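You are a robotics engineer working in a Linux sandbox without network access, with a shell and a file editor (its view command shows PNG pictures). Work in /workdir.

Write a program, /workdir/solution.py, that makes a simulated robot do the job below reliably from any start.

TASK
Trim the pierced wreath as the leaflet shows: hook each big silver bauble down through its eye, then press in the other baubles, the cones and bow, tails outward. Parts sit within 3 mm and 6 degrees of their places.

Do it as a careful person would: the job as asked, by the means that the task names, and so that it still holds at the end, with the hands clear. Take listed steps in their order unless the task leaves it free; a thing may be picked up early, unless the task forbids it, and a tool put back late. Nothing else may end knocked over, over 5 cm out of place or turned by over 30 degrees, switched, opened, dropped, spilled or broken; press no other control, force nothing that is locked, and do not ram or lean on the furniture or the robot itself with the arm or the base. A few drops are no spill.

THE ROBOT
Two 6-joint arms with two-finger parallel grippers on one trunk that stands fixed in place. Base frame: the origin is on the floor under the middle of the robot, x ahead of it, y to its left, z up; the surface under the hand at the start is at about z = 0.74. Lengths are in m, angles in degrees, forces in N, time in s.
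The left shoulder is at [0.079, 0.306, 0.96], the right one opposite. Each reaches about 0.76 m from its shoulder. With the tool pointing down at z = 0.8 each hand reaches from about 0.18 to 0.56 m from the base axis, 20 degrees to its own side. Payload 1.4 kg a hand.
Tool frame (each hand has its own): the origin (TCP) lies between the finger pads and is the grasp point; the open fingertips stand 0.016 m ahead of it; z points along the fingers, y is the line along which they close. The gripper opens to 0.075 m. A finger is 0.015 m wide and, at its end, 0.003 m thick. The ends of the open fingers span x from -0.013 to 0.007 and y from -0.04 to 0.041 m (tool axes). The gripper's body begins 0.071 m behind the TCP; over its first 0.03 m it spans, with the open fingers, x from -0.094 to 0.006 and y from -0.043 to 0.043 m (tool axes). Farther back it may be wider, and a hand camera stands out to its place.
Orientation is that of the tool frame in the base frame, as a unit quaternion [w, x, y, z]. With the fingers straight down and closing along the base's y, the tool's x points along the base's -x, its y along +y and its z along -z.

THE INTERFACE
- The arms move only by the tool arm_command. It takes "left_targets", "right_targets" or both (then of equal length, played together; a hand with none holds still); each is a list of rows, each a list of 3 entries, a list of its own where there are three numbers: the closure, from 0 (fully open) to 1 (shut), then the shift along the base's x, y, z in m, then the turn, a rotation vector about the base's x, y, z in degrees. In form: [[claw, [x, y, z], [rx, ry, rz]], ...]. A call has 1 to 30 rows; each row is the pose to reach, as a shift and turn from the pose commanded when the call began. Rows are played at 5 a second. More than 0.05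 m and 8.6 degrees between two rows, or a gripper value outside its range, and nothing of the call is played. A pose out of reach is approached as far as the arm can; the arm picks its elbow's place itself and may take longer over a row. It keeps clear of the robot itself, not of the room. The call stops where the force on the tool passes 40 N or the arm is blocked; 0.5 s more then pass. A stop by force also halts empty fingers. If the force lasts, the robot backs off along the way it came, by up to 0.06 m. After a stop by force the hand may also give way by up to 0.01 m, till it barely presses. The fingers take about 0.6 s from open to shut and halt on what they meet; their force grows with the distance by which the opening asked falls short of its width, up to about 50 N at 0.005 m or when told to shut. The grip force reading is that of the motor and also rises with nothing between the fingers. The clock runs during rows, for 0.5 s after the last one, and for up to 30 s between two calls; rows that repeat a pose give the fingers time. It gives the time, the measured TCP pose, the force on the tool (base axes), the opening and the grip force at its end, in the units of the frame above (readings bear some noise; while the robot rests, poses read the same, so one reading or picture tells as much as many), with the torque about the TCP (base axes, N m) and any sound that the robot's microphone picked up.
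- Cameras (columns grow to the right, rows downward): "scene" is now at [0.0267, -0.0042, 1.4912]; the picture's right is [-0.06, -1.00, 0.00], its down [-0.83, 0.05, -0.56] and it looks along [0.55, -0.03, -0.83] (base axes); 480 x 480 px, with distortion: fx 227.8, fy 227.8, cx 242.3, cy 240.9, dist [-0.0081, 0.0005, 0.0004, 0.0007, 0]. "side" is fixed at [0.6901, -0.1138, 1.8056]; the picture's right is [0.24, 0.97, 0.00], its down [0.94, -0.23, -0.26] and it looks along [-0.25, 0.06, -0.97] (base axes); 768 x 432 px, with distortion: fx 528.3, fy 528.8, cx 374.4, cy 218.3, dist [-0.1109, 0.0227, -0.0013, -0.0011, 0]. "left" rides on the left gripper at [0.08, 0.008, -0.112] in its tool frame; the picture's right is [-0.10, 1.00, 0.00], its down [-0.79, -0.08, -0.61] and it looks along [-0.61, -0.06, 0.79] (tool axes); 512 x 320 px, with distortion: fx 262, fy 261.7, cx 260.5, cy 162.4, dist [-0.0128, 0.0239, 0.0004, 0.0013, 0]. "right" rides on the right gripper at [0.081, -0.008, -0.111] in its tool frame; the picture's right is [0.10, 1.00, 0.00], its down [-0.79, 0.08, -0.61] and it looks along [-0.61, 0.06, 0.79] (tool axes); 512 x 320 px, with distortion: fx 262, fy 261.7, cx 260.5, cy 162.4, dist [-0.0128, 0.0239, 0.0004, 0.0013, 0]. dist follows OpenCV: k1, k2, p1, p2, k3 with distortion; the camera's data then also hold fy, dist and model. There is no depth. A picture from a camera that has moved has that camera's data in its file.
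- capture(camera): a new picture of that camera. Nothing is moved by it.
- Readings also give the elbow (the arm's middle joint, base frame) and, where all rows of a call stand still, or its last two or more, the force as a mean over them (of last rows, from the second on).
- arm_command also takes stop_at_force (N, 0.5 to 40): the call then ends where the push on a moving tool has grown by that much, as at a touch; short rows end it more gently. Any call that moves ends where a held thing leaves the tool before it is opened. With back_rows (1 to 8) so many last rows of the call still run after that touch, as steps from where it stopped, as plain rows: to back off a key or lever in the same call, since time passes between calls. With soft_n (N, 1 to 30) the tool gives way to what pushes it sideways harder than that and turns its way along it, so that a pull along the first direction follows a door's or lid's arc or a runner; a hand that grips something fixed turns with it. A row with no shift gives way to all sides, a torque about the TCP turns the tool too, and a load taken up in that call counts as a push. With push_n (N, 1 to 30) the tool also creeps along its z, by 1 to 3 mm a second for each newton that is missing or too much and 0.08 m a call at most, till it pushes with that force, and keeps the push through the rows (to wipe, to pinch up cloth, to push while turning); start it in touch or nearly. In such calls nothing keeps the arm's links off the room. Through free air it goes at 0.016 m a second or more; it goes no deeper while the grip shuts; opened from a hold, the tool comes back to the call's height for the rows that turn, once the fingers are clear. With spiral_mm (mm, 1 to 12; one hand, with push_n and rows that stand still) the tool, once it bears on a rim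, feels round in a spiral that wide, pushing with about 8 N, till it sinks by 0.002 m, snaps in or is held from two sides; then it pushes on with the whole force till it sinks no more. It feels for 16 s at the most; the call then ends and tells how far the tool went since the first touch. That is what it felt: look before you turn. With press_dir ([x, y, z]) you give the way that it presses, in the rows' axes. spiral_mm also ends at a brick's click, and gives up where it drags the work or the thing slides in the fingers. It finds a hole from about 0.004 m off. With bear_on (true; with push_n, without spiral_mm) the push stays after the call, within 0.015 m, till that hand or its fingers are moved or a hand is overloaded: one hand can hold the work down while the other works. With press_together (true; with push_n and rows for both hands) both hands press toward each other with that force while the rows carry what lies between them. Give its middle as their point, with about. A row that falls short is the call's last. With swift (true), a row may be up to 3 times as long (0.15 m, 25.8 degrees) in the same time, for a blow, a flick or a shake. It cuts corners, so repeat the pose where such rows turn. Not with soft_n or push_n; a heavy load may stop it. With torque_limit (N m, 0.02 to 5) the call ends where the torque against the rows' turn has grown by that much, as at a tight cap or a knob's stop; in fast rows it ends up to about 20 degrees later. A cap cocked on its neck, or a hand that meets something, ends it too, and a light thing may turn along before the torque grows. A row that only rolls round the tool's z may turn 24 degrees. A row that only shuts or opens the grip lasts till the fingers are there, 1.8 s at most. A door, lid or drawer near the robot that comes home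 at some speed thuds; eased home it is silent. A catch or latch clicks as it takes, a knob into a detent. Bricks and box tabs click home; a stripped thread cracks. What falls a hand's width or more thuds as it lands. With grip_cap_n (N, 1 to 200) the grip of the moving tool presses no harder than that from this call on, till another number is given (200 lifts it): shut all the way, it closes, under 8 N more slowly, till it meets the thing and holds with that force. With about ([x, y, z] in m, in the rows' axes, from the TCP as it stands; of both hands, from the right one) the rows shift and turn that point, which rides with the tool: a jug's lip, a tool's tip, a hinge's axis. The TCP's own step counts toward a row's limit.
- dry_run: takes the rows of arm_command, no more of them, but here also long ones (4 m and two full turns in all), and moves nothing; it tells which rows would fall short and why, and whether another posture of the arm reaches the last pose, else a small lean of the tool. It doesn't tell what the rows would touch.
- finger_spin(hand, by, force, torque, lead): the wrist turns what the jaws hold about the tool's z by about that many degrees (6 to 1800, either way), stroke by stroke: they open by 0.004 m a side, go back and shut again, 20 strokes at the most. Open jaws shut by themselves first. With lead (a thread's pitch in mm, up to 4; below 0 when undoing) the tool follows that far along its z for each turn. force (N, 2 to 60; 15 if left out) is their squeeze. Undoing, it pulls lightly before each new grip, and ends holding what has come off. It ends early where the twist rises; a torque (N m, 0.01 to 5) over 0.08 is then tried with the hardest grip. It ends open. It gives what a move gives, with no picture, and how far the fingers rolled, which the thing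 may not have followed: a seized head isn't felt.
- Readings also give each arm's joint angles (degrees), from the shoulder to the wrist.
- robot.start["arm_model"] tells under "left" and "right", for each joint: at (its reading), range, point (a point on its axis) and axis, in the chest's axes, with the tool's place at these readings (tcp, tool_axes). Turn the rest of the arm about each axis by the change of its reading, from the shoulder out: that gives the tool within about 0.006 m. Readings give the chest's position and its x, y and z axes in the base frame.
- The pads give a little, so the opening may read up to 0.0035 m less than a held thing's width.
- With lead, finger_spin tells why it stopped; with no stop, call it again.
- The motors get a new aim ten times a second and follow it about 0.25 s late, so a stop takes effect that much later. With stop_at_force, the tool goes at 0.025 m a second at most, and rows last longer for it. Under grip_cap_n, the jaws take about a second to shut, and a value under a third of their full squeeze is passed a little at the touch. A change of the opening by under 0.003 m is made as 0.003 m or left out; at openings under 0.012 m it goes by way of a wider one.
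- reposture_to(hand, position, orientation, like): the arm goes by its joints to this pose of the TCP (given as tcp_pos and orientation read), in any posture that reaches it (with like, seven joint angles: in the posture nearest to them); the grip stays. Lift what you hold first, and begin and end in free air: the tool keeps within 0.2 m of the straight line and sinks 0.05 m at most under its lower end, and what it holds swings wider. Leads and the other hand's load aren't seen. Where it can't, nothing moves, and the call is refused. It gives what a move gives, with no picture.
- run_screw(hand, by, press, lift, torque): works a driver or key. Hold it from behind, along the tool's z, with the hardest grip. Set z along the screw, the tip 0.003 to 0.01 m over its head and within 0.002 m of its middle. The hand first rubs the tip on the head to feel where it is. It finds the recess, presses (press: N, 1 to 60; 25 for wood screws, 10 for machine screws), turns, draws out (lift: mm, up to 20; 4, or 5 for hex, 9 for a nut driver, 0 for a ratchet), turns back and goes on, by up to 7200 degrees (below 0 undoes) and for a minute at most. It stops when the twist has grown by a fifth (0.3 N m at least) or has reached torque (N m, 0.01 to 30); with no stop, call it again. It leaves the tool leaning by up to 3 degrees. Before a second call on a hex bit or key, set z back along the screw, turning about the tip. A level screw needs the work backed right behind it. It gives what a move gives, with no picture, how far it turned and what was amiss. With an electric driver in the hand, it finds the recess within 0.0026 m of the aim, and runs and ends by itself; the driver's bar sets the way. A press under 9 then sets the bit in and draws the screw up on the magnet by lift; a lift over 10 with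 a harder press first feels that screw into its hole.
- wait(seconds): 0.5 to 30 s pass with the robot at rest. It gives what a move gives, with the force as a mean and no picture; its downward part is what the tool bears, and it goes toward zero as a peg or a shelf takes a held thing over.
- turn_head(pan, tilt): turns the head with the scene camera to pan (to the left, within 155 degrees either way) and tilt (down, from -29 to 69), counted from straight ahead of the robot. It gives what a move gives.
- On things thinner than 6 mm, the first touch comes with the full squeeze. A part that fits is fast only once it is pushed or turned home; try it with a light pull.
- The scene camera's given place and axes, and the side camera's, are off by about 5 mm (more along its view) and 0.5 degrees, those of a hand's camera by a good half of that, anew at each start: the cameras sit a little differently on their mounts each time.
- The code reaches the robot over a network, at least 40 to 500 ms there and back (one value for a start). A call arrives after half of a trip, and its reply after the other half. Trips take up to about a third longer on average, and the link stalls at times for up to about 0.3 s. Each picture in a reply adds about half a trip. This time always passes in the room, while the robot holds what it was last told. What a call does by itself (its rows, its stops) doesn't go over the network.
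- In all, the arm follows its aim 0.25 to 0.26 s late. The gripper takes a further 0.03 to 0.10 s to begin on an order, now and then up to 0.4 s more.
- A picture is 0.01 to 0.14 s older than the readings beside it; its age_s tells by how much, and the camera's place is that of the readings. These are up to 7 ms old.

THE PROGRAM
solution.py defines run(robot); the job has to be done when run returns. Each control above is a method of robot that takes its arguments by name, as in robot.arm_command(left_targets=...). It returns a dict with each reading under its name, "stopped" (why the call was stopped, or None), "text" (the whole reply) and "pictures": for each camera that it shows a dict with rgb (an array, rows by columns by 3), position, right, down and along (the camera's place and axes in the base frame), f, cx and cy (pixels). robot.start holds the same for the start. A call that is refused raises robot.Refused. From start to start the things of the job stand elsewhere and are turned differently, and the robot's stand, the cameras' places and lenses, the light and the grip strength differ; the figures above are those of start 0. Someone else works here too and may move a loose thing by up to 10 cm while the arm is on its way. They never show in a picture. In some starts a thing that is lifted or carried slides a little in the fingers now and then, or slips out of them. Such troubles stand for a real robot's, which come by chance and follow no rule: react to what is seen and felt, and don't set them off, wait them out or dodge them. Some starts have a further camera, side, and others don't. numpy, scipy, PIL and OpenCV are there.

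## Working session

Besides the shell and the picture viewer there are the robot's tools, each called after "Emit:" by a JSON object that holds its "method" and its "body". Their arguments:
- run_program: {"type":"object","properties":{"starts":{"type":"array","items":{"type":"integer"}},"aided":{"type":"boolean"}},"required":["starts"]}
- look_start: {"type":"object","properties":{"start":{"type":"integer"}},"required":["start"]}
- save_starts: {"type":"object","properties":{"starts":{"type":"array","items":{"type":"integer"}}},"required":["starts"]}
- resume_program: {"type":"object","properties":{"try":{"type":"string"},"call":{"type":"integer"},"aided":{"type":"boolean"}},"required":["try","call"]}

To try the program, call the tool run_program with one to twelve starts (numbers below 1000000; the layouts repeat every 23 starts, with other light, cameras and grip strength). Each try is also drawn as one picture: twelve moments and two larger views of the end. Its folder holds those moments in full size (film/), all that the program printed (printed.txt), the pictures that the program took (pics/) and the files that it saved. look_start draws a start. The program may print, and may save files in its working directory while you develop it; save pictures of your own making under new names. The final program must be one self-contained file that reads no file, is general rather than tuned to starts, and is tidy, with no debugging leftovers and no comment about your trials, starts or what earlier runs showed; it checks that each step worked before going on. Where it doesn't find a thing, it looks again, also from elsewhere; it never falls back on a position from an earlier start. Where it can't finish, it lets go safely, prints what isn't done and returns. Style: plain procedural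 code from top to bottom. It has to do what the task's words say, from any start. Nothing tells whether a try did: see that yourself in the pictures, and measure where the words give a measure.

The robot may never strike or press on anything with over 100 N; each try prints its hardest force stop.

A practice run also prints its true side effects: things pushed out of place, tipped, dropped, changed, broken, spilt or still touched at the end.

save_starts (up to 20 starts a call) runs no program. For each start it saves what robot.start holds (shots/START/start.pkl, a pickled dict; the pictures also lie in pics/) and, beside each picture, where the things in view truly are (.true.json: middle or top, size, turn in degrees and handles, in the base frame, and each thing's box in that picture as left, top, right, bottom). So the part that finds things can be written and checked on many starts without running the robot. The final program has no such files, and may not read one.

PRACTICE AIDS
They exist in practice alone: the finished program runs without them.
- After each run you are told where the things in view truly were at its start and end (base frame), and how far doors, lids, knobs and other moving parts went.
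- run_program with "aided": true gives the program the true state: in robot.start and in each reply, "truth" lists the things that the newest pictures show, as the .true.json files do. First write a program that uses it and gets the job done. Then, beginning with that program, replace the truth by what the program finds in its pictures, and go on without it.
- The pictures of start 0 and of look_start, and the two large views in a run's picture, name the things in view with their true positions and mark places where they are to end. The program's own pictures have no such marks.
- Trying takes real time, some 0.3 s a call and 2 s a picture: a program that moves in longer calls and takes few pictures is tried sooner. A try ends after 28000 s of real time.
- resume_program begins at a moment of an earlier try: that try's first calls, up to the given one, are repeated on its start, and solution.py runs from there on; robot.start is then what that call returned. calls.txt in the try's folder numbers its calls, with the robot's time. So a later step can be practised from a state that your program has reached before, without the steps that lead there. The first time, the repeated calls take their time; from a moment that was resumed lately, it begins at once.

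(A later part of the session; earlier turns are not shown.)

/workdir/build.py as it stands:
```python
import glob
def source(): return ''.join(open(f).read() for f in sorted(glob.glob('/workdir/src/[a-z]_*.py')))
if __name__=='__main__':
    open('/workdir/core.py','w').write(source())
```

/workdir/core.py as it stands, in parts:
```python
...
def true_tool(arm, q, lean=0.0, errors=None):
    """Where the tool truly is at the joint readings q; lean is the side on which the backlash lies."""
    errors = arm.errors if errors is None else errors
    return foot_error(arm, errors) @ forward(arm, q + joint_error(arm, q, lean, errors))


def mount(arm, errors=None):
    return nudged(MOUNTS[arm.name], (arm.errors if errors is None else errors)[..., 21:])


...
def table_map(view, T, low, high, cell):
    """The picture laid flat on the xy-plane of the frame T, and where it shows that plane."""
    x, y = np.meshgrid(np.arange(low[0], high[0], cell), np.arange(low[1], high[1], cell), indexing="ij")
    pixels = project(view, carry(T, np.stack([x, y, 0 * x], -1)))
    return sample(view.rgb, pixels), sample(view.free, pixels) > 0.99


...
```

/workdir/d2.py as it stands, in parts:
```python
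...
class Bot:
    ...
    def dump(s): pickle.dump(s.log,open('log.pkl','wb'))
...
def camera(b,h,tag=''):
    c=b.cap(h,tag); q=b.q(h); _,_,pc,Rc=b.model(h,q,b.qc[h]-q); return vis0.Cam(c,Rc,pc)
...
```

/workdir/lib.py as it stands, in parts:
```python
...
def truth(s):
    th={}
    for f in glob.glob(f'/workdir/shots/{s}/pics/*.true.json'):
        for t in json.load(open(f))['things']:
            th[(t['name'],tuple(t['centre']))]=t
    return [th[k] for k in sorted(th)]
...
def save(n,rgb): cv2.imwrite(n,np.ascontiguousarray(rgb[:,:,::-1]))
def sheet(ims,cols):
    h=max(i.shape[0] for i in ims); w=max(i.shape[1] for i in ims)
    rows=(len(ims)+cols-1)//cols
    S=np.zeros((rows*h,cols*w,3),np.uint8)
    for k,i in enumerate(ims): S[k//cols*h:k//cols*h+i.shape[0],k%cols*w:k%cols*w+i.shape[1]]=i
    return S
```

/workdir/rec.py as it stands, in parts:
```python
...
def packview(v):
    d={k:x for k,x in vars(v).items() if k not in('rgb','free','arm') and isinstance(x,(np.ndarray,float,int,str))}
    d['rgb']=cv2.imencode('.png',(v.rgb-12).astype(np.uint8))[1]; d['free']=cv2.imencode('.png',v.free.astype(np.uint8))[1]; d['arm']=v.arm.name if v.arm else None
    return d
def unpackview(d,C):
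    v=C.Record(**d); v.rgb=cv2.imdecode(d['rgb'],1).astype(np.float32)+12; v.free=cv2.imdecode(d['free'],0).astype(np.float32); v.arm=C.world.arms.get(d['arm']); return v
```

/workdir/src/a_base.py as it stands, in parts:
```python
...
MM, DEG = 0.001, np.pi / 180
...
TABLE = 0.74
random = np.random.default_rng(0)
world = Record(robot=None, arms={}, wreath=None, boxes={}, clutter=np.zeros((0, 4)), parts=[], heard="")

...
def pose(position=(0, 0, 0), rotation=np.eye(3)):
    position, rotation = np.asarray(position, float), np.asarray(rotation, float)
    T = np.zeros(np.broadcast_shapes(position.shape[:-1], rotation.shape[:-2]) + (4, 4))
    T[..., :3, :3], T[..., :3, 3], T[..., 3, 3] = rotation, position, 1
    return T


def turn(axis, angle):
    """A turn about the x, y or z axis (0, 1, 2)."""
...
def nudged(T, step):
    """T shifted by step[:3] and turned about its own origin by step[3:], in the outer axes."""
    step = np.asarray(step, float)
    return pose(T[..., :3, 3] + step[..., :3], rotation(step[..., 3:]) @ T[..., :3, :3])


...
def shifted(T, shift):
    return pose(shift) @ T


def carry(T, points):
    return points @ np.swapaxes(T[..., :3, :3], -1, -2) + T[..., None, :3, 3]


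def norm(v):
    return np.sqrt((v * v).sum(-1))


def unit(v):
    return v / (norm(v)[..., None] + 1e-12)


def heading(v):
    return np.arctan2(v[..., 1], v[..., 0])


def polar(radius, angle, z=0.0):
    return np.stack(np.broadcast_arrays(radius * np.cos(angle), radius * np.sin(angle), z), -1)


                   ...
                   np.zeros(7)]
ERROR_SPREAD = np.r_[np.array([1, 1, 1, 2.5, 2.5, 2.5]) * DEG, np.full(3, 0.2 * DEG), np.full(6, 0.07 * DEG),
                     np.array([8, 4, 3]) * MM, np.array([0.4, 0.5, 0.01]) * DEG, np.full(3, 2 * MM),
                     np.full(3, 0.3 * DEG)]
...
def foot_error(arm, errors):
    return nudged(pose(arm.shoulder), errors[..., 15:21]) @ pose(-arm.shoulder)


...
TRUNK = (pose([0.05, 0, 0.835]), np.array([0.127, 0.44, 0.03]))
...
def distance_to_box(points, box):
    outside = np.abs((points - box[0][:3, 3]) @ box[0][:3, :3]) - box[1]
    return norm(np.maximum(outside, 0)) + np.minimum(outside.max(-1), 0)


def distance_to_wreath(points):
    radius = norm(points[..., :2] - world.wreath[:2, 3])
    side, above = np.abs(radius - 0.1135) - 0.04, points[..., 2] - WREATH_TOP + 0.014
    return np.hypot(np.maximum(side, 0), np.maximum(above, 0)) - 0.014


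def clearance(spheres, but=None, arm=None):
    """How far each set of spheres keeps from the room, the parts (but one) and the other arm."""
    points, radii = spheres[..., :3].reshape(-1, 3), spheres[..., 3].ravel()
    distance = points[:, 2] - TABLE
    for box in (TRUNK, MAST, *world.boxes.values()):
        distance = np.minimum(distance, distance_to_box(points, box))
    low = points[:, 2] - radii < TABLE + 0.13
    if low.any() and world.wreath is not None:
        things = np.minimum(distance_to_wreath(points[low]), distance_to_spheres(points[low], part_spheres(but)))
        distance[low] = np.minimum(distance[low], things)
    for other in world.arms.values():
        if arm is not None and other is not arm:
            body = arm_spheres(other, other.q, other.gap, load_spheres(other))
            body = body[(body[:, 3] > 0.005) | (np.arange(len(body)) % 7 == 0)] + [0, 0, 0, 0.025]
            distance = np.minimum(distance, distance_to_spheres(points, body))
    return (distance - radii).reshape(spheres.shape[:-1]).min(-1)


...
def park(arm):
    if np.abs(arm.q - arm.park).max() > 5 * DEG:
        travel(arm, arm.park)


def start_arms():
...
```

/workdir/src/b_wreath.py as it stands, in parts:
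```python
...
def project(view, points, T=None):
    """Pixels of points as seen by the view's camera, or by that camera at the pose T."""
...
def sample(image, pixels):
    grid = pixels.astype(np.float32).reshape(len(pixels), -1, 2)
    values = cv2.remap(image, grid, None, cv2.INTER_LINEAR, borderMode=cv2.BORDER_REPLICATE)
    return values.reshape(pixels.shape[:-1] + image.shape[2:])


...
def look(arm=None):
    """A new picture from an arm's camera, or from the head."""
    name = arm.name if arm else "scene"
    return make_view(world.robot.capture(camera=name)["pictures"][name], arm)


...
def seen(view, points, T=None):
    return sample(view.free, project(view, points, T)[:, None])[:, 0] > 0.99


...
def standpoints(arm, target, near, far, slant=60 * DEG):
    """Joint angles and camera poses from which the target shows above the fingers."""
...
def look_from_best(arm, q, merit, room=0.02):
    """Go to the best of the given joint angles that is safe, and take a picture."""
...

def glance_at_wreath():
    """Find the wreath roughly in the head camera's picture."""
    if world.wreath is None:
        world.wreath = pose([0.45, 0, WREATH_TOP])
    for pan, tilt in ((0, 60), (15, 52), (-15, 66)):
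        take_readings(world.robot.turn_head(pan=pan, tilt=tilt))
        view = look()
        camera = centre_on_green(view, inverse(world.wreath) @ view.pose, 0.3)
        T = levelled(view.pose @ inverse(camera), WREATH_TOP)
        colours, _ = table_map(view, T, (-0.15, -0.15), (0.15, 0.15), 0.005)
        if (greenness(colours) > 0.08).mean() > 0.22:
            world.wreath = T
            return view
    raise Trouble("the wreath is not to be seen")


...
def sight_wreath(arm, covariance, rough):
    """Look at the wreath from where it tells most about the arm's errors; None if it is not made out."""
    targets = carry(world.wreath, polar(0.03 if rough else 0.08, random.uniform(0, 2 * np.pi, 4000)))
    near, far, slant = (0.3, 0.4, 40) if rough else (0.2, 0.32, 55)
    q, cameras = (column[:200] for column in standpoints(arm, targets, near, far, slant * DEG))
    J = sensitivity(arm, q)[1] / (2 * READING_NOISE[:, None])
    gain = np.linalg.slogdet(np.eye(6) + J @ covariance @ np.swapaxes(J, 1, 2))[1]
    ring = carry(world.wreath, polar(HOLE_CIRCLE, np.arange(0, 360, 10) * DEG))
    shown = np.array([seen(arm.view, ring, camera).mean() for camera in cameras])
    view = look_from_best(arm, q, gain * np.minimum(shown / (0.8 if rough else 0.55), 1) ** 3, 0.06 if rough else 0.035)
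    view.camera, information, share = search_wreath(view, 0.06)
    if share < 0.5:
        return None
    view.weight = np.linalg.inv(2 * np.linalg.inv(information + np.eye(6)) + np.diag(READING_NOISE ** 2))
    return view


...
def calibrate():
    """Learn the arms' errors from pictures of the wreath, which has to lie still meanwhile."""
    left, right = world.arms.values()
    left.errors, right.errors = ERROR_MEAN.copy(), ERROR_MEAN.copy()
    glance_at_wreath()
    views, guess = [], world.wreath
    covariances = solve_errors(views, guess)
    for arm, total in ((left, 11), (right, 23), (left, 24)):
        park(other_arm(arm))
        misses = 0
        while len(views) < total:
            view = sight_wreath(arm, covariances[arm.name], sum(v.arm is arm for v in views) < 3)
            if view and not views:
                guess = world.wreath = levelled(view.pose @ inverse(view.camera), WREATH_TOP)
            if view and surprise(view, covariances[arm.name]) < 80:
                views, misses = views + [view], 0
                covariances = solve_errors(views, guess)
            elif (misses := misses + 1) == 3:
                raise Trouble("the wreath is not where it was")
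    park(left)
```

Emit:
{"method": "run_program", "body": {"starts": [3]}}

```text
start 3: the program ran to its end; ended at 183 s after 64 calls; force stops 0; side effects: none; picture: runs/013_start3/film.png
truly, at the start (base frame, m): pierced wreath middle [0.53, 0.004, 0.756], turned -2.0 degrees; big eyed bauble middle [0.396, 0.31, 0.786], turned -149.0 degrees; big eyed bauble middle [0.471, 0.31, 0.786], turned -149.0 degrees; big eyed bauble middle [0.546, 0.31, 0.786], turned -149.0 degrees; beaded wreath hook middle [0.338, 0.222, 0.744], turned 32.0 degrees; capless red bauble middle [0.38, -0.266, 0.782], turned -90.0 degrees; capless gold bauble middle [0.38, -0.338, 0.782], turned -90.0 degrees; beaded wreath hook middle [0.322, 0.115, 0.744], turned -25.0 degrees; capless red bauble middle [0.503, -0.469, 0.758], turned 110.0 degrees; capless gold bauble middle [0.624, -0.488, 0.758], turned 84.0 degrees; beaded wreath hook middle [0.652, 0.234, 0.744], turned 62.0 degrees; capless red bauble middle [0.445, -0.166, 0.758], turned 35.0 degrees; capless gold bauble middle [0.733, -0.242, 0.763], turned 66.0 degrees; stemmed pine cone middle [0.346, -0.205, 0.753], turned -76.0 degrees; stemmed pine cone middle [0.723, -0.284, 0.753], turned 93.0 degrees; velvet bow middle [0.374, -0.447, 0.754], turned -24.0 degrees
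truly, at the end (base frame, m): pierced wreath middle [0.53, 0.004, 0.756], turned -2.0 degrees; big eyed bauble middle [0.396, 0.31, 0.786], turned -149.0 degrees; big eyed bauble middle [0.474, 0.311, 0.793], turned -173.0 degrees; big eyed bauble middle [0.509, 0.262, 0.8], turned 79.0 degrees; beaded wreath hook middle [0.338, 0.222, 0.744], turned 32.0 degrees; capless red bauble middle [0.38, -0.266, 0.782], turned -90.0 degrees; capless gold bauble middle [0.38, -0.338, 0.782], turned -90.0 degrees; beaded wreath hook middle [0.322, 0.115, 0.744], turned -25.0 degrees; capless red bauble middle [0.503, -0.469, 0.758], turned 110.0 degrees; capless gold bauble middle [0.624, -0.488, 0.758], turned 84.0 degrees; beaded wreath hook middle [0.652, 0.234, 0.744], turned 62.0 degrees; capless red bauble middle [0.445, -0.166, 0.758], turned 35.0 degrees; capless gold bauble middle [0.733, -0.242, 0.763], turned 66.0 degrees; stemmed pine cone middle [0.346, -0.205, 0.753], turned -76.0 degrees; stemmed pine cone middle [0.723, -0.284, 0.753], turned 93.0 degrees; velvet bow middle [0.374, -0.447, 0.754], turned -24.0 degrees
left share 0.88 sur 3
left share 0.57 sur 42859
left share 0.89 sur 15
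left share 0.91 sur 8
left share 0.88 sur 6
left share 0.89 sur 5
left share 0.85 sur 5
left share 0.87 sur 17
left share 0.84 sur 1
left share 0.91 sur 10
left share 0.92 sur 45
left share 0.85 sur 41
right share 0.91 sur 7
right share 0.92 sur 1
right share 0.89 sur 2
right share 0.90 sur 8
right share 0.85 sur 11
right share 0.77 sur 16
right share 0.82 sur 10
right share 0.88 sur 8
right share 0.82 sur 12
right share 0.82 sur 14
right share 0.94 sur 11
right share 0.78 sur 27
left share 0.86 sur 13
W [543.36  -0.15 771.94] -2.025604146392107 114.45836114883423 3.531906734
[-1.5  -1.03  0.23 -2.6   1.51  2.07  0.29 -0.23 -0.23  0.87  0.71  0.05 -0.19  0.85  0.2  -1.43  0.19  1.46  0.34  1.21 -0.01 -0.75 -0.57  1.17 -0.41 -0.71 -0.08] [ 0.04  0.03 -0.13  0.02  0.09  0.  ] [1.02 0.82 0.95 1.2  1.13 1.09]
[-0.33 -0.48  0.29 -0.2  -0.09  0.07  0.94 -0.66  0.6   0.27 -0.98  0.16  0.33 -0.36  0.47  1.36 -0.2   0.47 -0.43 -0.21 -0.    1.36  0.53 -1.04  0.35 -0.51 -0.21] [-0.08 -0.11 -0.13  0.    0.06  0.13] [1.08 0.73 1.02 1.43 1.38 1.3 ]
```

```bash
cd /workdir/src; python3 - <<'EOF'
s=open('a_base.py').read()
s=s.replace('parts=[], heard="")','parts=[], heard="",\n               floor=TABLE + 0.08)')
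s=s.replace("distance = points[:, 2] - TABLE\n","distance = points[:, 2] - world.floor\n")
s=s.replace("""    return nudged(pose(arm.shoulder), errors[..., 15:21]) @ pose(-arm.shoulder)""","""    step = errors[..., 15:21] + errors[..., 3:4] * [0.22, 0, 0, 0, 0, 0]
    return nudged(pose(arm.shoulder), step) @ pose(-arm.shoulder)""")
s=s.replace("np.array([1, 1, 1, 2.5, 2.5, 2.5])","np.array([1, 1, 1, 3, 3, 3])").replace("np.array([8, 4, 3]) * MM","np.array([6, 5, 4]) * MM")
open('a_base.py','w').write(s)
s=open('b_wreath.py').read()
s=s.replace("0.06 if rough else 0.035)","0.04 if rough else 0.02)")
s=s.replace("""    glance_at_wreath()
    views, guess""","""    glance_at_wreath()
    views, guess""")
s=s.replace("    park(left)\n","    park(left)\n    return views\n")
open('b_wreath.py','w').write(s)
EOF
cat > c_room.py <<'EOF'


# ---------------------------------------------------------------- the table

LEAFLET_LEAN = 29 * DEG
LEAFLET_SIZE = np.array([0.155, 0.212])


def fit_plate(views, centre, lean, size, span, cell):
    """Shift and turn a light rectangle about the vertical till its outline has the most contrast."""
    along = np.linspace(-0.95, 0.95, 16)[:, None]
    sides = [(np.array(normal), np.array(normal[::-1])) for normal in ((1, 0), (-1, 0), (0, 1), (0, -1))]
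    edge = np.vstack([(normal + along * tangent) * size for normal, tangent in sides])
    out = np.repeat([normal for normal, _ in sides], len(along), 0) * 1.2 * cell
    outline = carry(lean, np.c_[np.vstack([edge - out, edge + out]), np.zeros(2 * len(edge))])
    steps = np.arange(-span, span + cell / 2, cell)
    shifts = np.array(list(itertools.product(steps, steps, [0])))
    best = (-np.inf, centre)
    for angle in steps[::2] / 0.35:
        T = centre @ turn(2, angle)
        merit = np.zeros(len(shifts))
        for view in views:
            pixels = project(view, carry(T, outline) + shifts[:, None])
            inside, outside = np.split(np.log(sample(view.rgb, pixels).sum(-1)), 2, 1)
            shown = np.minimum(*np.split(sample(view.free, pixels), 2, 1))
            merit += (np.clip(inside - outside, -0.1, 0.3) * shown).sum(1)
        best = max(best, (merit.max(), shifted(T, shifts[merit.argmax()])), key=lambda pair: pair[0])
    return best[1]


def find_leaflet(view):
    """The leaflet leans back behind the wreath; the space behind it is kept clear of too."""
    lean = turn(1, LEAFLET_LEAN - np.pi / 2) @ pose([LEAFLET_SIZE[0], 0, 0])
    foot = pose([world.wreath[0, 3] + 0.21, world.wreath[1, 3], TABLE])
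    foot = fit_plate([view], foot, lean, LEAFLET_SIZE, 0.08, 0.005)
    world.boxes["leaflet"] = (foot @ lean @ pose([0, 0, -0.06]), np.r_[LEAFLET_SIZE + 0.008, 0.068])


def survey(arm):
    """Pictures that show each spot on the arm's side of the table at least twice."""
    side, middle = np.sign(arm.shoulder[1]), world.wreath[:3, 3]
    spots = np.array([[middle[0] + x, middle[1] + side * y, TABLE] for x in np.arange(-0.23, 0.33, 0.03)
                      for y in np.arange(-0.03, 0.54, 0.03)])
    spots = spots[(distance_to_wreath(spots) > 0) & (distance_to_box(spots, world.boxes["leaflet"]) > 0)]
    wanted, views = np.full(len(spots), 2.0), []
    while len(views) < 10 and (wanted > 0).mean() > 0.04:
        targets = spots[random.choice(len(spots), 4000, p=(wanted + 0.01) / (wanted + 0.01).sum())]
        q, cameras = (column[:200] for column in standpoints(arm, targets, 0.27, 0.42, 50 * DEG))
        merit = np.array([np.minimum(shown_well(arm.view, spots, camera), wanted).sum() for camera in cameras])
        views.append(look_from_best(arm, q, 6 * merit / merit.max()))
        wanted = np.maximum(wanted - shown_well(views[-1], spots, views[-1].pose), 0)
    return views


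def shown_well(view, spots, camera):
    sight = camera[:3, 3] - spots
    passing = spots + sight * ((TRUNK[0][2, 3] - TABLE) / sight[:, 2:])
    return (seen(view, spots, camera) & (norm(sight) < 0.48) & (unit(sight)[:, 2] > 0.6)
            & (distance_to_box(passing, TRUNK) > 0.01)) * 1.0
EOF
cd /workdir; python3 build.py; cat > solution.py <<'EOF'
import sys,time,pickle; sys.path.insert(0,'/workdir')
import core as C, rec
from core import *
np.set_printoptions(precision=2,suppress=True,linewidth=200)
def run(robot):
    world.robot=rec.Rec(robot); t0=time.time(); V=[]; out=[]
    sw=C.search_wreath; su=C.surprise
    def s2(view,span):
        r=sw(view,span); V.append(view); out.append('%.2f'%r[2]); return r
    def su2(view,c):
        r=su(view,c); out.append('(%.0f)'%r); return r
    C.search_wreath=s2; C.surprise=su2
    start_arms()
    for a in world.arms.values(): park(a)
    find_leaflet(glance_at_wreath())
    for k in range(3):
        try: calibrate(); break
        except Trouble as t:
            print(t)
            for a in world.arms.values(): park(a)
    print(' '.join(out))
    S=[look()]
    for a in world.arms.values(): S+=survey(a); park(a)
    pickle.dump(dict(cal=[rec.packview(v) for v in V],survey=[rec.packview(v) for v in S],wreath=world.wreath,boxes=world.boxes,errors={n:a.errors for n,a in world.arms.items()}),open('views.pkl','wb'))
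    print('W',world.wreath[:3,3]*1e3,heading(world.wreath[:3,0])/DEG,len(S),int(t0)%10000,time.time()-t0,time.process_time())
EOF
```

```text
(no output)
```

Emit:
{"method": "run_program", "body": {"starts": [3,6,11,13,14,20]}}

```text
start 3: the program ran to its end; ended at 290 s after 108 calls; force stops 0; side effects: none; picture: runs/014_start3/film.png
truly, at the start (base frame, m): pierced wreath middle [0.53, 0.004, 0.756], turned -2.0 degrees; big eyed bauble middle [0.396, 0.31, 0.786], turned -149.0 degrees; big eyed bauble middle [0.471, 0.31, 0.786], turned -149.0 degrees; big eyed bauble middle [0.546, 0.31, 0.786], turned -149.0 degrees; beaded wreath hook middle [0.338, 0.222, 0.744], turned 32.0 degrees; capless red bauble middle [0.38, -0.266, 0.782], turned -90.0 degrees; capless gold bauble middle [0.38, -0.338, 0.782], turned -90.0 degrees; beaded wreath hook middle [0.322, 0.115, 0.744], turned -25.0 degrees; capless red bauble middle [0.503, -0.469, 0.758], turned 110.0 degrees; capless gold bauble middle [0.624, -0.488, 0.758], turned 84.0 degrees; beaded wreath hook middle [0.652, 0.234, 0.744], turned 62.0 degrees; capless red bauble middle [0.445, -0.166, 0.758], turned 35.0 degrees; capless gold bauble middle [0.733, -0.242, 0.763], turned 66.0 degrees; stemmed pine cone middle [0.346, -0.205, 0.753], turned -76.0 degrees; stemmed pine cone middle [0.723, -0.284, 0.753], turned 93.0 degrees; velvet bow middle [0.374, -0.447, 0.754], turned -24.0 degrees
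truly, at the end (base frame, m): pierced wreath middle [0.53, 0.004, 0.756], turned -2.0 degrees; big eyed bauble middle [0.396, 0.31, 0.786], turned -149.0 degrees; big eyed bauble middle [0.471, 0.31, 0.786], turned -149.0 degrees; big eyed bauble middle [0.546, 0.31, 0.786], turned -149.0 degrees; beaded wreath hook middle [0.338, 0.222, 0.744], turned 32.0 degrees; capless red bauble middle [0.38, -0.266, 0.782], turned -90.0 degrees; capless gold bauble middle [0.38, -0.338, 0.782], turned -90.0 degrees; beaded wreath hook middle [0.322, 0.115, 0.744], turned -25.0 degrees; capless red bauble middle [0.503, -0.469, 0.758], turned 110.0 degrees; capless gold bauble middle [0.624, -0.488, 0.758], turned 84.0 degrees; beaded wreath hook middle [0.652, 0.234, 0.744], turned 62.0 degrees; capless red bauble middle [0.445, -0.166, 0.758], turned 35.0 degrees; capless gold bauble middle [0.733, -0.242, 0.763], turned 66.0 degrees; stemmed pine cone middle [0.346, -0.205, 0.753], turned -76.0 degrees; stemmed pine cone middle [0.723, -0.284, 0.753], turned 93.0 degrees; velvet bow middle [0.374, -0.447, 0.754], turned -24.0 degrees
0.90 (2) 0.62 (19) 0.88 (7) 0.89 (10) 0.83 (11) 0.87 (16) 0.87 (6) 0.89 (14) 0.85 (2) 0.88 (2) 0.86 (20) 0.91 (1) 0.94 (4) 0.91 (2) 0.85 (9) 0.79 (16) 0.81 (15) 0.80 (48) 0.83 (6) 0.90 (11) 0.84 (10) 0.79 (14) 0.90 (9) 0.88 (16)
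W [530.43   4.46 771.96] -1.5150527232812865 20 2279 304.96944975852966 4.889212507

start 6: the program ran to its end; ended at 327 s after 112 calls; force stops 0; side effects: none; picture: runs/014_start6/film.png
truly, at the start (base frame, m): pierced wreath middle [0.5, 0.079, 0.756], turned -91.0 degrees; big eyed bauble middle [0.376, 0.426, 0.786], turned -150.0 degrees; big eyed bauble middle [0.451, 0.425, 0.786], turned -150.0 degrees; big eyed bauble middle [0.526, 0.425, 0.786], turned -150.0 degrees; beaded wreath hook middle [0.482, 0.29, 0.744], turned 57.0 degrees; capless red bauble middle [0.321, -0.199, 0.758], turned 100.0 degrees; capless gold bauble middle [0.389, -0.328, 0.758], turned 160.0 degrees; beaded wreath hook middle [0.77, 0.396, 0.744], turned -135.0 degrees; capless red bauble middle [0.442, -0.167, 0.782], turned -90.0 degrees; capless gold bauble middle [0.442, -0.239, 0.782], turned -90.0 degrees; beaded wreath hook middle [0.35, 0.288, 0.744], turned 124.0 degrees; capless red bauble middle [0.449, -0.321, 0.758], turned -179.0 degrees; capless gold bauble middle [0.504, -0.239, 0.782], turned -90.0 degrees; stemmed pine cone middle [0.571, -0.327, 0.753], turned 108.0 degrees; stemmed pine cone middle [0.548, -0.103, 0.753], turned 0.0 degrees; velvet bow middle [0.725, -0.179, 0.754], turned -27.0 degrees
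truly, at the end (base frame, m): pierced wreath middle [0.5, 0.079, 0.756], turned -91.0 degrees; big eyed bauble middle [0.376, 0.426, 0.786], turned -150.0 degrees; big eyed bauble middle [0.451, 0.425, 0.786], turned -150.0 degrees; big eyed bauble middle [0.526, 0.425, 0.786], turned -150.0 degrees; beaded wreath hook middle [0.482, 0.29, 0.744], turned 57.0 degrees; capless red bauble middle [0.321, -0.199, 0.758], turned 100.0 degrees; capless gold bauble middle [0.389, -0.328, 0.758], turned 160.0 degrees; beaded wreath hook middle [0.77, 0.396, 0.744], turned -135.0 degrees; capless red bauble middle [0.442, -0.167, 0.782], turned -90.0 degrees; capless gold bauble middle [0.442, -0.239, 0.782], turned -90.0 degrees; beaded wreath hook middle [0.35, 0.288, 0.744], turned 124.0 degrees; capless red bauble middle [0.449, -0.321, 0.758], turned -179.0 degrees; capless gold bauble middle [0.504, -0.239, 0.782], turned -90.0 degrees; stemmed pine cone middle [0.571, -0.327, 0.753], turned 108.0 degrees; stemmed pine cone middle [0.548, -0.103, 0.753], turned 0.0 degrees; velvet bow middle [0.725, -0.179, 0.754], turned -27.0 degrees
0.88 (0) 0.88 (6) 0.92 (4) 0.90 (13) 0.90 (21) 0.89 (6) 0.84 (14) 0.85 (4) 0.86 (20) 0.87 (20) 0.84 (9) 0.83 (1) 0.89 (5) 0.95 (3) 0.84 (6) 0.78 (1) 0.82 (4) 0.85 (36) 0.72 (30) 0.77 (19) 0.95 (26) 0.79 (13) 0.69 (1) 0.87 (5)
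W [497.99  82.24 771.99] -90.59251182797706 20 2277 320.7207100391388 5.005019183

start 11: the program ran to its end; ended at 275 s after 104 calls; force stops 0; side effects: none; picture: runs/014_start11/film.png
truly, at the start (base frame, m): pierced wreath middle [0.514, 0.002, 0.756], turned -88.0 degrees; big eyed bauble middle [0.384, 0.325, 0.786], turned -147.0 degrees; big eyed bauble middle [0.459, 0.328, 0.786], turned -147.0 degrees; big eyed bauble middle [0.534, 0.33, 0.786], turned -147.0 degrees; beaded wreath hook middle [0.353, 0.197, 0.744], turned -92.0 degrees; capless red bauble middle [0.376, -0.253, 0.782], turned -89.0 degrees; capless gold bauble middle [0.366, -0.415, 0.758], turned 109.0 degrees; beaded wreath hook middle [0.425, 0.187, 0.744], turned -168.0 degrees; capless red bauble middle [0.756, -0.25, 0.758], turned -175.0 degrees; capless gold bauble middle [0.462, -0.423, 0.758], turned -12.0 degrees; beaded wreath hook middle [0.742, 0.335, 0.744], turned -61.0 degrees; capless red bauble middle [0.661, -0.379, 0.758], turned -2.0 degrees; capless gold bauble middle [0.501, -0.324, 0.782], turned -89.0 degrees; stemmed pine cone middle [0.541, -0.432, 0.753], turned 102.0 degrees; stemmed pine cone middle [0.741, -0.303, 0.753], turned -45.0 degrees; velvet bow middle [0.606, -0.287, 0.77], turned -89.0 degrees
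truly, at the end (base frame, m): pierced wreath middle [0.514, 0.002, 0.756], turned -88.0 degrees; big eyed bauble middle [0.384, 0.325, 0.786], turned -147.0 degrees; big eyed bauble middle [0.459, 0.328, 0.786], turned -147.0 degrees; big eyed bauble middle [0.534, 0.33, 0.786], turned -147.0 degrees; beaded wreath hook middle [0.353, 0.197, 0.744], turned -92.0 degrees; capless red bauble middle [0.376, -0.253, 0.782], turned -89.0 degrees; capless gold bauble middle [0.366, -0.415, 0.758], turned 109.0 degrees; beaded wreath hook middle [0.425, 0.187, 0.744], turned -168.0 degrees; capless red bauble middle [0.756, -0.25, 0.758], turned -175.0 degrees; capless gold bauble middle [0.462, -0.423, 0.758], turned -12.0 degrees; beaded wreath hook middle [0.742, 0.335, 0.744], turned -61.0 degrees; capless red bauble middle [0.661, -0.379, 0.758], turned -2.0 degrees; capless gold bauble middle [0.501, -0.324, 0.782], turned -89.0 degrees; stemmed pine cone middle [0.541, -0.432, 0.753], turned 102.0 degrees; stemmed pine cone middle [0.741, -0.303, 0.753], turned -45.0 degrees; velvet bow middle [0.606, -0.287, 0.77], turned -89.0 degrees
0.87 (1) 0.89 (10) 0.88 (5) 0.84 (2) 0.82 (15) 0.86 (6) 0.85 (20) 0.86 (12) 0.82 (11) 0.88 (15) 0.90 (10) 0.87 (3) 0.86 (5) 0.93 (6) 0.83 (5) 0.68 (2) 0.82 (4) 0.90 (6) 0.78 (11) 0.86 (11) 0.78 (11) 0.79 (11) 0.76 (22) 0.88 (5)
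W [513.64   1.32 771.98] -88.62642320301038 20 2279 292.8522779941559 4.988128806

start 13: the program ran to its end; ended at 278 s after 107 calls; force stops 0; side effects: none; picture: runs/014_start13/film.png
truly, at the start (base frame, m): pierced wreath middle [0.367, -0.063, 0.756], turned -90.0 degrees; big eyed bauble middle [0.246, 0.26, 0.786], turned -149.0 degrees; big eyed bauble middle [0.321, 0.26, 0.786], turned -149.0 degrees; big eyed bauble middle [0.396, 0.26, 0.786], turned -149.0 degrees; beaded wreath hook middle [0.307, 0.127, 0.744], turned -107.0 degrees; capless red bauble middle [0.195, -0.204, 0.758], turned 20.0 degrees; capless gold bauble middle [0.492, -0.46, 0.758], turned -122.0 degrees; beaded wreath hook middle [0.177, -0.077, 0.744], turned -1.0 degrees; capless red bauble middle [0.374, -0.464, 0.758], turned 2.0 degrees; capless gold bauble middle [0.275, -0.513, 0.758], turned -152.0 degrees; beaded wreath hook middle [0.563, 0.237, 0.744], turned 61.0 degrees; capless red bauble middle [0.354, -0.316, 0.782], turned -90.0 degrees; capless gold bauble middle [0.433, -0.466, 0.758], turned -83.0 degrees; stemmed pine cone middle [0.183, -0.397, 0.753], turned 156.0 degrees; stemmed pine cone middle [0.429, -0.262, 0.753], turned -82.0 degrees; velvet bow middle [0.554, -0.323, 0.754], turned -141.0 degrees
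truly, at the end (base frame, m): pierced wreath middle [0.367, -0.063, 0.756], turned -90.0 degrees; big eyed bauble middle [0.246, 0.26, 0.786], turned -149.0 degrees; big eyed bauble middle [0.321, 0.26, 0.786], turned -149.0 degrees; big eyed bauble middle [0.396, 0.26, 0.786], turned -149.0 degrees; beaded wreath hook middle [0.307, 0.127, 0.744], turned -107.0 degrees; capless red bauble middle [0.195, -0.204, 0.758], turned 20.0 degrees; capless gold bauble middle [0.492, -0.46, 0.758], turned -122.0 degrees; beaded wreath hook middle [0.177, -0.077, 0.744], turned -1.0 degrees; capless red bauble middle [0.374, -0.464, 0.758], turned 2.0 degrees; capless gold bauble middle [0.275, -0.513, 0.758], turned -152.0 degrees; beaded wreath hook middle [0.563, 0.237, 0.744], turned 61.0 degrees; capless red bauble middle [0.354, -0.316, 0.782], turned -90.0 degrees; capless gold bauble middle [0.433, -0.466, 0.758], turned -83.0 degrees; stemmed pine cone middle [0.183, -0.397, 0.753], turned 156.0 degrees; stemmed pine cone middle [0.429, -0.262, 0.753], turned -82.0 degrees; velvet bow middle [0.554, -0.323, 0.754], turned -141.0 degrees
0.88 (0) 0.87 (2) 0.89 (5) 0.87 (7) 0.78 (5) 0.72 (7) 0.80 (9) 0.93 (8) 0.86 (4) 0.78 (12) 0.88 (17) 0.69 (2) 0.94 (6) 0.93 (1) 0.88 (10) 0.81 (3) 0.87 (18) 0.84 (16) 0.85 (13) 0.84 (9) 0.85 (13) 0.86 (14) 0.76 (19) 0.82 (5)
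W [366.95 -62.6  771.98] -89.93730557268839 21 2277 304.3384437561035 4.984221697

start 14: the program ran to its end; ended at 275 s after 111 calls; force stops 0; side effects: none; picture: runs/014_start14/film.png
truly, at the start (base frame, m): pierced wreath middle [0.508, 0.155, 0.756], turned -90.0 degrees; big eyed bauble middle [0.408, 0.487, 0.786], turned -153.0 degrees; big eyed bauble middle [0.482, 0.482, 0.786], turned -153.0 degrees; big eyed bauble middle [0.557, 0.476, 0.786], turned -153.0 degrees; beaded wreath hook middle [0.581, 0.344, 0.744], turned -15.0 degrees; capless red bauble middle [0.514, -0.059, 0.758], turned 5.0 degrees; capless gold bauble middle [0.38, -0.189, 0.782], turned -90.0 degrees; beaded wreath hook middle [0.65, 0.389, 0.744], turned 159.0 degrees; capless red bauble middle [0.477, -0.292, 0.758], turned -105.0 degrees; capless gold bauble middle [0.442, -0.189, 0.782], turned -90.0 degrees; beaded wreath hook middle [0.325, 0.382, 0.744], turned 138.0 degrees; capless red bauble middle [0.4, -0.278, 0.758], turned -102.0 degrees; capless gold bauble middle [0.604, -0.284, 0.758], turned -43.0 degrees; stemmed pine cone middle [0.325, -0.189, 0.753], turned 137.0 degrees; stemmed pine cone middle [0.415, -0.051, 0.753], turned -113.0 degrees; velvet bow middle [0.61, -0.153, 0.77], turned -90.0 degrees
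truly, at the end (base frame, m): pierced wreath middle [0.508, 0.155, 0.756], turned -90.0 degrees; big eyed bauble middle [0.408, 0.487, 0.786], turned -153.0 degrees; big eyed bauble middle [0.482, 0.482, 0.786], turned -153.0 degrees; big eyed bauble middle [0.557, 0.476, 0.786], turned -153.0 degrees; beaded wreath hook middle [0.581, 0.344, 0.744], turned -15.0 degrees; capless red bauble middle [0.514, -0.059, 0.758], turned 5.0 degrees; capless gold bauble middle [0.38, -0.189, 0.782], turned -90.0 degrees; beaded wreath hook middle [0.65, 0.389, 0.744], turned 159.0 degrees; capless red bauble middle [0.477, -0.292, 0.758], turned -105.0 degrees; capless gold bauble middle [0.442, -0.189, 0.782], turned -90.0 degrees; capless red bauble middle [0.4, -0.278, 0.758], turned -102.0 degrees; capless gold bauble middle [0.604, -0.284, 0.758], turned -43.0 degrees; stemmed pine cone middle [0.325, -0.189, 0.753], turned 137.0 degrees; stemmed pine cone middle [0.415, -0.051, 0.753], turned -113.0 degrees; velvet bow middle [0.61, -0.153, 0.77], turned -90.0 degrees; short fir bough middle [0.455, -0.504, 0.757], turned 0.0 degrees
0.90 (1) 0.87 (1) 0.88 (3) 0.87 (5) 0.87 (6) 0.85 (8) 0.91 (7) 0.85 (6) 0.92 (12) 0.83 (5) 0.87 (6) 0.91 (1) 0.92 (6) 0.90 (6) 0.82 (25) 0.73 (5) 0.77 (5) 0.89 (15) 0.86 (6) 0.89 (9) 0.86 (14) 0.90 (18) 0.97 (4) 0.90 (4)
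W [507.43 157.44 772.  ] -89.75337628897164 20 2345 268.83660769462585 5.097574491

start 20: the program ran to its end; ended at 264 s after 100 calls; force stops 0; side effects: none; picture: runs/014_start20/film.png
truly, at the start (base frame, m): pierced wreath middle [0.417, 0.087, 0.756], turned -90.0 degrees; big eyed bauble middle [0.336, 0.412, 0.786], turned -143.0 degrees; big eyed bauble middle [0.411, 0.42, 0.786], turned -143.0 degrees; big eyed bauble middle [0.485, 0.428, 0.786], turned -143.0 degrees; beaded wreath hook middle [0.256, 0.331, 0.744], turned 16.0 degrees; capless red bauble middle [0.28, -0.166, 0.782], turned -90.0 degrees; capless gold bauble middle [0.381, -0.309, 0.758], turned -50.0 degrees; beaded wreath hook middle [0.268, 0.285, 0.744], turned 81.0 degrees; capless red bauble middle [0.342, -0.166, 0.782], turned -90.0 degrees; capless gold bauble middle [0.342, -0.238, 0.782], turned -90.0 degrees; beaded wreath hook middle [0.504, 0.328, 0.764], turned 35.0 degrees; capless red bauble middle [0.492, -0.084, 0.766], turned 85.0 degrees; capless gold bauble middle [0.262, -0.299, 0.758], turned 57.0 degrees; stemmed pine cone middle [0.387, -0.111, 0.753], turned 70.0 degrees; stemmed pine cone middle [0.494, -0.343, 0.753], turned -109.0 degrees; velvet bow middle [0.599, -0.191, 0.754], turned 21.0 degrees
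truly, at the end (base frame, m): pierced wreath middle [0.417, 0.087, 0.756], turned -90.0 degrees; big eyed bauble middle [0.336, 0.412, 0.786], turned -143.0 degrees; big eyed bauble middle [0.411, 0.42, 0.786], turned -143.0 degrees; big eyed bauble middle [0.485, 0.428, 0.786], turned -143.0 degrees; beaded wreath hook middle [0.256, 0.331, 0.744], turned 16.0 degrees; capless red bauble middle [0.28, -0.166, 0.782], turned -90.0 degrees; capless gold bauble middle [0.381, -0.309, 0.758], turned -50.0 degrees; beaded wreath hook middle [0.268, 0.285, 0.744], turned 81.0 degrees; capless red bauble middle [0.342, -0.166, 0.782], turned -90.0 degrees; capless gold bauble middle [0.342, -0.238, 0.782], turned -90.0 degrees; beaded wreath hook middle [0.504, 0.328, 0.764], turned 35.0 degrees; capless red bauble middle [0.492, -0.084, 0.766], turned 85.0 degrees; capless gold bauble middle [0.262, -0.299, 0.758], turned 57.0 degrees; stemmed pine cone middle [0.387, -0.111, 0.753], turned 70.0 degrees; stemmed pine cone middle [0.494, -0.343, 0.753], turned -109.0 degrees; velvet bow middle [0.599, -0.191, 0.754], turned 21.0 degrees
0.86 (1) 0.90 (4) 0.87 (3) 0.80 (11) 0.82 (2) 0.86 (21) 0.87 (7) 0.85 (26) 0.87 (8) 0.86 (8) 0.86 (7) 0.86 (3) 0.85 (4) 0.86 (6) 0.82 (6) 0.81 (2) 0.83 (12) 0.87 (25) 0.76 (39) 0.80 (4) 0.70 (1) 0.89 (17) 0.82 (6) 0.92 (13)
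W [418.88  90.02 771.98] -89.76066258231302 18 2344 262.4312973022461 4.903470628
```

```bash
cd /workdir; cat > off.py <<'EOF'
import pickle,glob,sys,cv2,numpy as np
import core as C, rec
from core import *
from lib import save,sheet,truth
np.set_printoptions(precision=2,suppress=True,linewidth=200)
def load(d):
    D=pickle.load(open(d+'/views.pkl','rb'))
    world.arms.clear()
    for name,side in(('left',1),('right',-1)):
        park=np.array([55*side,-12,100,75,0,0])*DEG
        world.arms[name]=Record(name=name,shoulder=np.array([.06,.3*side,.96]),errors=D['errors'][name],q=park,gap=.075,park=park,aim=park,lag_bias=np.zeros(6),lag_scale=np.ones(6))
    world.wreath=D['wreath']; world.boxes=dict(D['boxes']); world.parts=[]
    for k in D:
        if isinstance(D[k],list) and D[k] and isinstance(D[k][0],dict) and 'rgb' in D[k][0]: D[k]=[rec.unpackview(v,C) for v in D[k]]
    for v in D['cal']: v.tool=true_tool(v.arm,v.q,v.lean); v.pose=v.tool@mount(v.arm)
    return D
def img(v,g=.8): return (255*((v.rgb-12)/255)**g).astype(np.uint8)
def mosaic(V,z,res=.001,lo=(-.25,-.6),hi=(.35,.55)):
    T=pose([*world.wreath[:2,3],z]); A=[]
    for v in V:
        c,s=table_map(v,T,lo,hi,res); 
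        x,y=np.meshgrid(np.arange(lo[0],hi[0],res),np.arange(lo[1],hi[1],res),indexing='ij'); P=carry(T,np.stack([x,y,0*x],-1))
        sight=v.pose[:3,3]-P; w=s*(unit(sight)[...,2]/norm(sight))**8*((-sight@v.pose[:3,2])>.1)
        A.append((c,w))
    M=sum(c*w[...,None] for c,w in A)/(sum(w for c,w in A)[...,None]+1e-9)
    return np.ascontiguousarray(np.clip(M-12,0,255).astype(np.uint8)[::-1,::-1])
EOF
python3 - <<'EOF'
from off import *
ims=[]
for s in(3,6,13,20):
    D=load(f'runs/014_start{s}'); ims.append(mosaic(D['survey'][1:]+D['cal'],.755,.0015))
    print(s,D['boxes']['leaflet'][0][:3,3]-world.wreath[:3,3],heading(D['boxes']['leaflet'][0][:3,1])/DEG)
save('v/a.png',sheet(ims,2))
EOF
```

```text
3 [ 0.33 -0.01  0.07] 91.63702227180237
6 [0.32 0.06 0.07] 86.72595545639531
13 [0.32 0.03 0.07] 90.00000000000001
20 [0.31 0.01 0.07] 88.36297772819766
```

View /workdir/v/a.png

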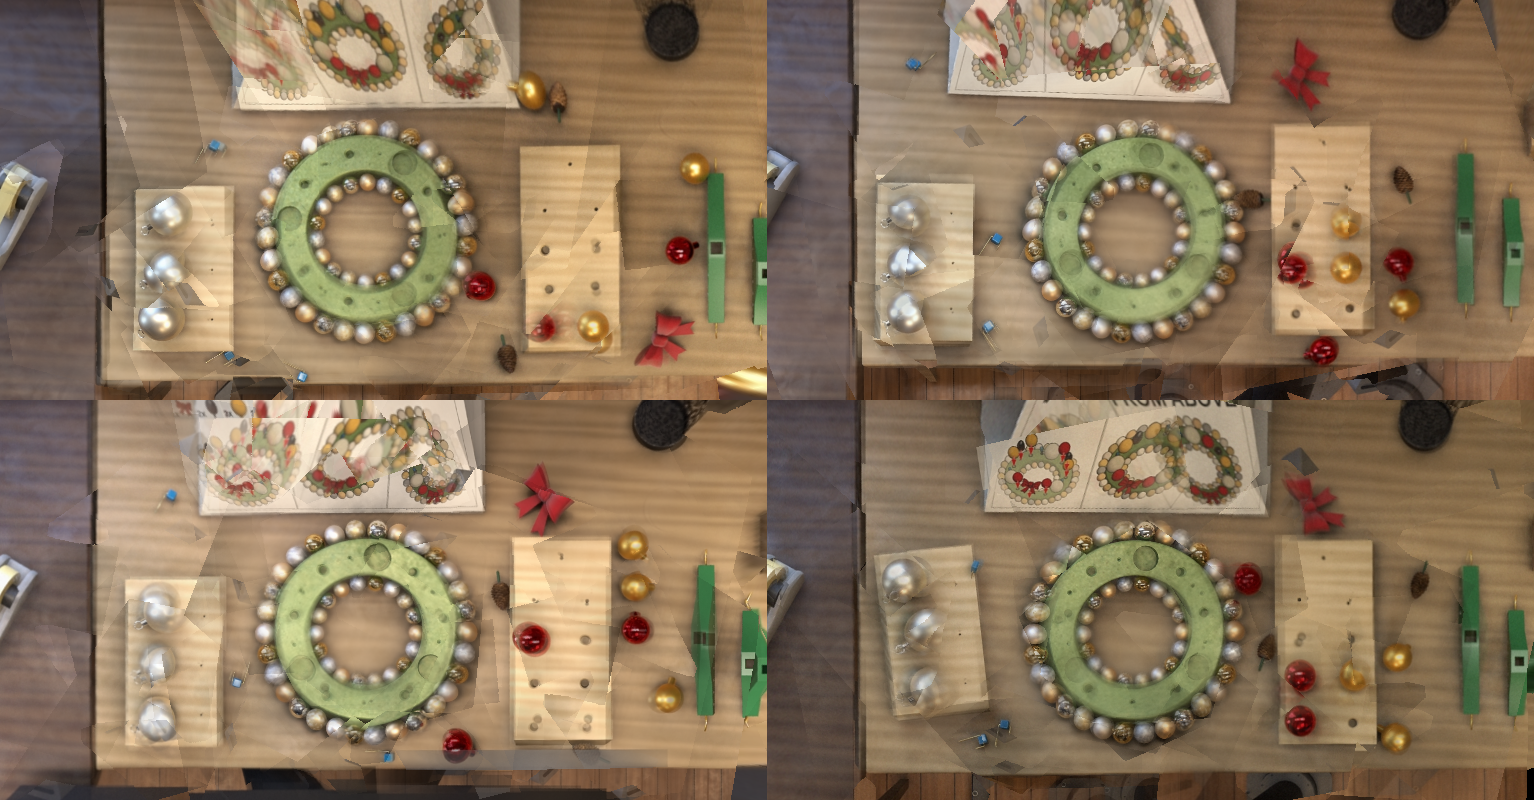

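```bash
cd /workdir; python3 - <<'EOF'
from off import *
from scipy.optimize import minimize
def merit(V,T,size,d=.0012):
    along=np.linspace(-.95,.95,40)[:,None]; sides=[(np.array(n),np.array(n[::-1])) for n in((1,0),(-1,0),(0,1),(0,-1))]
    edge=np.vstack([(n+along*t)*size for n,t in sides]); out=np.repeat([n for n,_ in sides],40,0)*d
    o=np.c_[np.vstack([edge-out,edge+out]),np.zeros(320)]; m=0
    for v in V:
        px=project(v,carry(T,o))[None]; a,b=np.split(np.log(sample(v.rgb,px).sum(-1)),2,1); s=np.minimum(*np.split(sample(v.free,px),2,1)); m+=(np.clip(a-b,-.1,.5)*s).sum()
    return m
import time
for s in(3,6,11,13,14,20):
    D=load(f'runs/014_start{s}'); w=world.wreath[:3,3]
    for name,c,size in(('left',(-.03,.28),(.124,.073)),('right',(-.01,-.29),(.152,.074))):
        t0=time.time(); size=np.array(size)
        T=fit_plate(D['survey'][:1],pose([w[0]+c[0],w[1]+c[1],.765]),np.eye(4),size,.08,.005)
        V=[v for v in D['survey'][1:] if v.arm.name==name]
        T1=fit_plate(V,T,np.eye(4),size,.014,.002); t1=time.time()-t0
        f=lambda x:-merit(V,nudged(T1,[x[0]*MM,x[1]*MM,x[2]*MM,0,0,x[3]*DEG/2]),size+x[4:]*MM)
        o=minimize(f,np.zeros(6),method='Nelder-Mead',options=dict(initial_simplex=np.vstack([np.zeros(6),np.eye(6)*1.5]),maxfev=400))
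        print(s,name,(T[:2,3]-w[:2])*1e3,(T1[:2,3]-w[:2])*1e3,'%.1f'%(heading(T1[:3,0])/DEG),o.x,'%.0f %.1fs'%(o.fun,t1))
EOF
```

```text
3 left [-50. 275.] [-58. 273.] -0.3 [-0.9   0.85  0.42  1.28  0.7  -2.23] -136 0.3s
3 right [ -15. -310.] [ -27. -310.] 0.3 [-0.6   1.98  4.48 -0.01 -2.11 -3.39] -155 0.3s
6 left [-45. 315.] [-43. 315.] -0.7 [-2.69 -0.34  5.38  0.95 -4.37 -2.75] -117 0.3s
6 right [  -5. -280.] [   3. -284.] 0.3 [-1.96  1.27  4.67 -0.35 -1.15 -3.67] -156 0.3s
11 left [-45. 300.] [-49. 294.] 1.6 [ 2.38 -0.02  5.03 -0.35 -3.98 -3.05] -185 0.3s
11 right [ -15. -295.] [ -15. -291.] -0.3 [-3.66 -1.14  7.03  1.41 -1.99 -3.58] -152 0.3s
13 left [-30. 285.] [-42. 289.] 0.3 [ 0.27  0.97  4.53 -0.95 -3.52 -2.53] -138 0.3s
13 right [ -10. -295.] [ -14. -291.] -0.3 [-1.31 -1.07  4.68  0.58 -1.34 -3.29] -222 0.3s
14 left [-15. 305.] [-25. 295.] -4.3 [ 0.63  0.3   4.54  0.36 -3.2  -2.71] -167 0.3s
14 right [  -5. -305.] [  -5. -309.] -0.3 [-1.21  0.82  5.44  0.71 -1.74 -3.62] -150 0.3s
20 left [  5. 305.] [  1. 301.] 6.9 [-0.56  2.19  2.48 -0.83 -3.25 -0.74] -151 0.3s
20 right [ -20. -290.] [ -16. -288.] -0.3 [-0.28 -1.92  4.4   1.1  -1.38 -3.5 ] -183 0.2s
```

```bash
cd /workdir; python3 - <<'EOF'
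from off import *
def ch(c): l=np.log(c); return np.array([l[0]-l[1],l[2]-l[1],l[1]])
for s in(3,6,11,13,14,20):
    D=load(f'runs/014_start{s}'); T=truth(s); w=[t for t in T if 'pierced' in t['name']][0]; off=world.wreath[:3,3]-np.r_[w['centre'][:2],.772]
    for a in('left','right'):
        V=[v for v in D['survey'][1:] if v.arm.name==a]; out=[]
        for k,r in(('hook',0),('big',.02),('red',.015),('gold',.015),('cone',.005),('bow',.01),('wreath',0),('table',0)):
            cs=[]
            for t in T:
                if k=='table' and t is not w: continue
                if k!='table' and (k not in t['name'] or (k=='wreath' and t is not w)): continue
                P=np.array(t['centre'])+off+random.normal(size=(40,3))*r/2
                if k=='wreath': P=carry(world.wreath,polar(.13,np.arange(40)*.157))
                if k=='table': P=carry(world.wreath,polar(.19,np.arange(40)*.157,-.032))
                for v in V:
                    m=seen(v,P)&(norm(P-v.pose[:3,3])<.45)
                    if k=='hook':
                        if not m[0]: continue
                        px=project(v,P[:1])+np.stack(np.meshgrid(np.arange(-20,21.),np.arange(-20,21.)),-1); c=sample(v.rgb,px).reshape(-1,3); c=c[np.argsort(c[:,0]/c[:,2])[:20]]; cs+=list(c)
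                    elif m.any(): cs+=list(sample(v.rgb,project(v,P[m])[:,None])[:,0])
            if len(cs)>30 and (k in('wreath','table') or (k in('hook','big'))==(a=='left')): out.append('%s %s'%(k,np.median([ch(c) for c in cs],0)))
        print(s,a[0],' '.join(out))
EOF
```

```text
3 l hook [-0.68  0.3   4.86] big [ 0.04 -0.07  5.23] wreath [-0.07 -0.41  5.28] table [ 0.17 -0.25  5.05]
3 r red [1.69 0.01 2.99] gold [ 0.27 -0.7   4.96] cone [ 0.32 -0.33  4.  ] bow [ 0.77 -0.1   4.12] wreath [-0.08 -0.39  5.19] table [ 0.2  -0.28  4.8 ]
6 l hook [-0.81  0.36  4.82] big [ 0.01 -0.01  5.25] wreath [-0.09 -0.37  5.21] table [ 0.15 -0.23  5.  ]
6 r red [1.75 0.01 2.79] gold [ 0.3  -0.7   4.88] cone [ 0.35 -0.37  4.19] bow [ 0.77 -0.11  3.82] wreath [-0.05 -0.33  5.19] table [ 0.2  -0.24  4.9 ]
11 l hook [-0.69  0.3   4.94] big [ 0.05 -0.07  5.3 ] wreath [-0.06 -0.4   5.13] table [ 0.19 -0.25  4.92]
11 r red [1.79 0.01 2.88] gold [ 0.32 -0.73  4.83] cone [ 0.36 -0.4   4.03] bow [ 0.58 -0.19  4.35] wreath [-0.06 -0.35  5.2 ] table [ 0.21 -0.26  4.9 ]
13 l hook [-0.87  0.29  5.  ] big [0.   0.   5.55] wreath [-0.07 -0.38  5.32] table [ 0.17 -0.25  5.08]
13 r red [1.71 0.02 2.71] gold [ 0.3  -0.77  4.88] cone [ 0.32 -0.33  4.13] bow [ 0.7 -0.1  4. ] wreath [-0.06 -0.35  5.38] table [ 0.18 -0.24  5.05]
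14 l hook [-0.68  0.32  4.99] big [ 0.03 -0.02  5.16] wreath [-0.07 -0.39  5.35] table [ 0.17 -0.22  5.07]
14 r red [1.76 0.   2.77] gold [ 0.31 -0.78  4.91] cone [ 0.32 -0.37  3.97] bow [ 0.4  -0.24  4.54] wreath [-0.07 -0.37  5.14] table [ 0.21 -0.27  4.82]
20 l hook [-0.63  0.29  4.78] big [ 0.06 -0.11  5.06] wreath [-0.07 -0.4   5.15] table [ 0.16 -0.25  4.91]
20 r red [1.75 0.03 2.7 ] gold [ 0.25 -0.71  4.85] cone [ 0.33 -0.42  3.81] bow [ 0.7  -0.06  3.97] wreath [-0.1  -0.36  5.13] table [ 0.16 -0.24  4.74]
```

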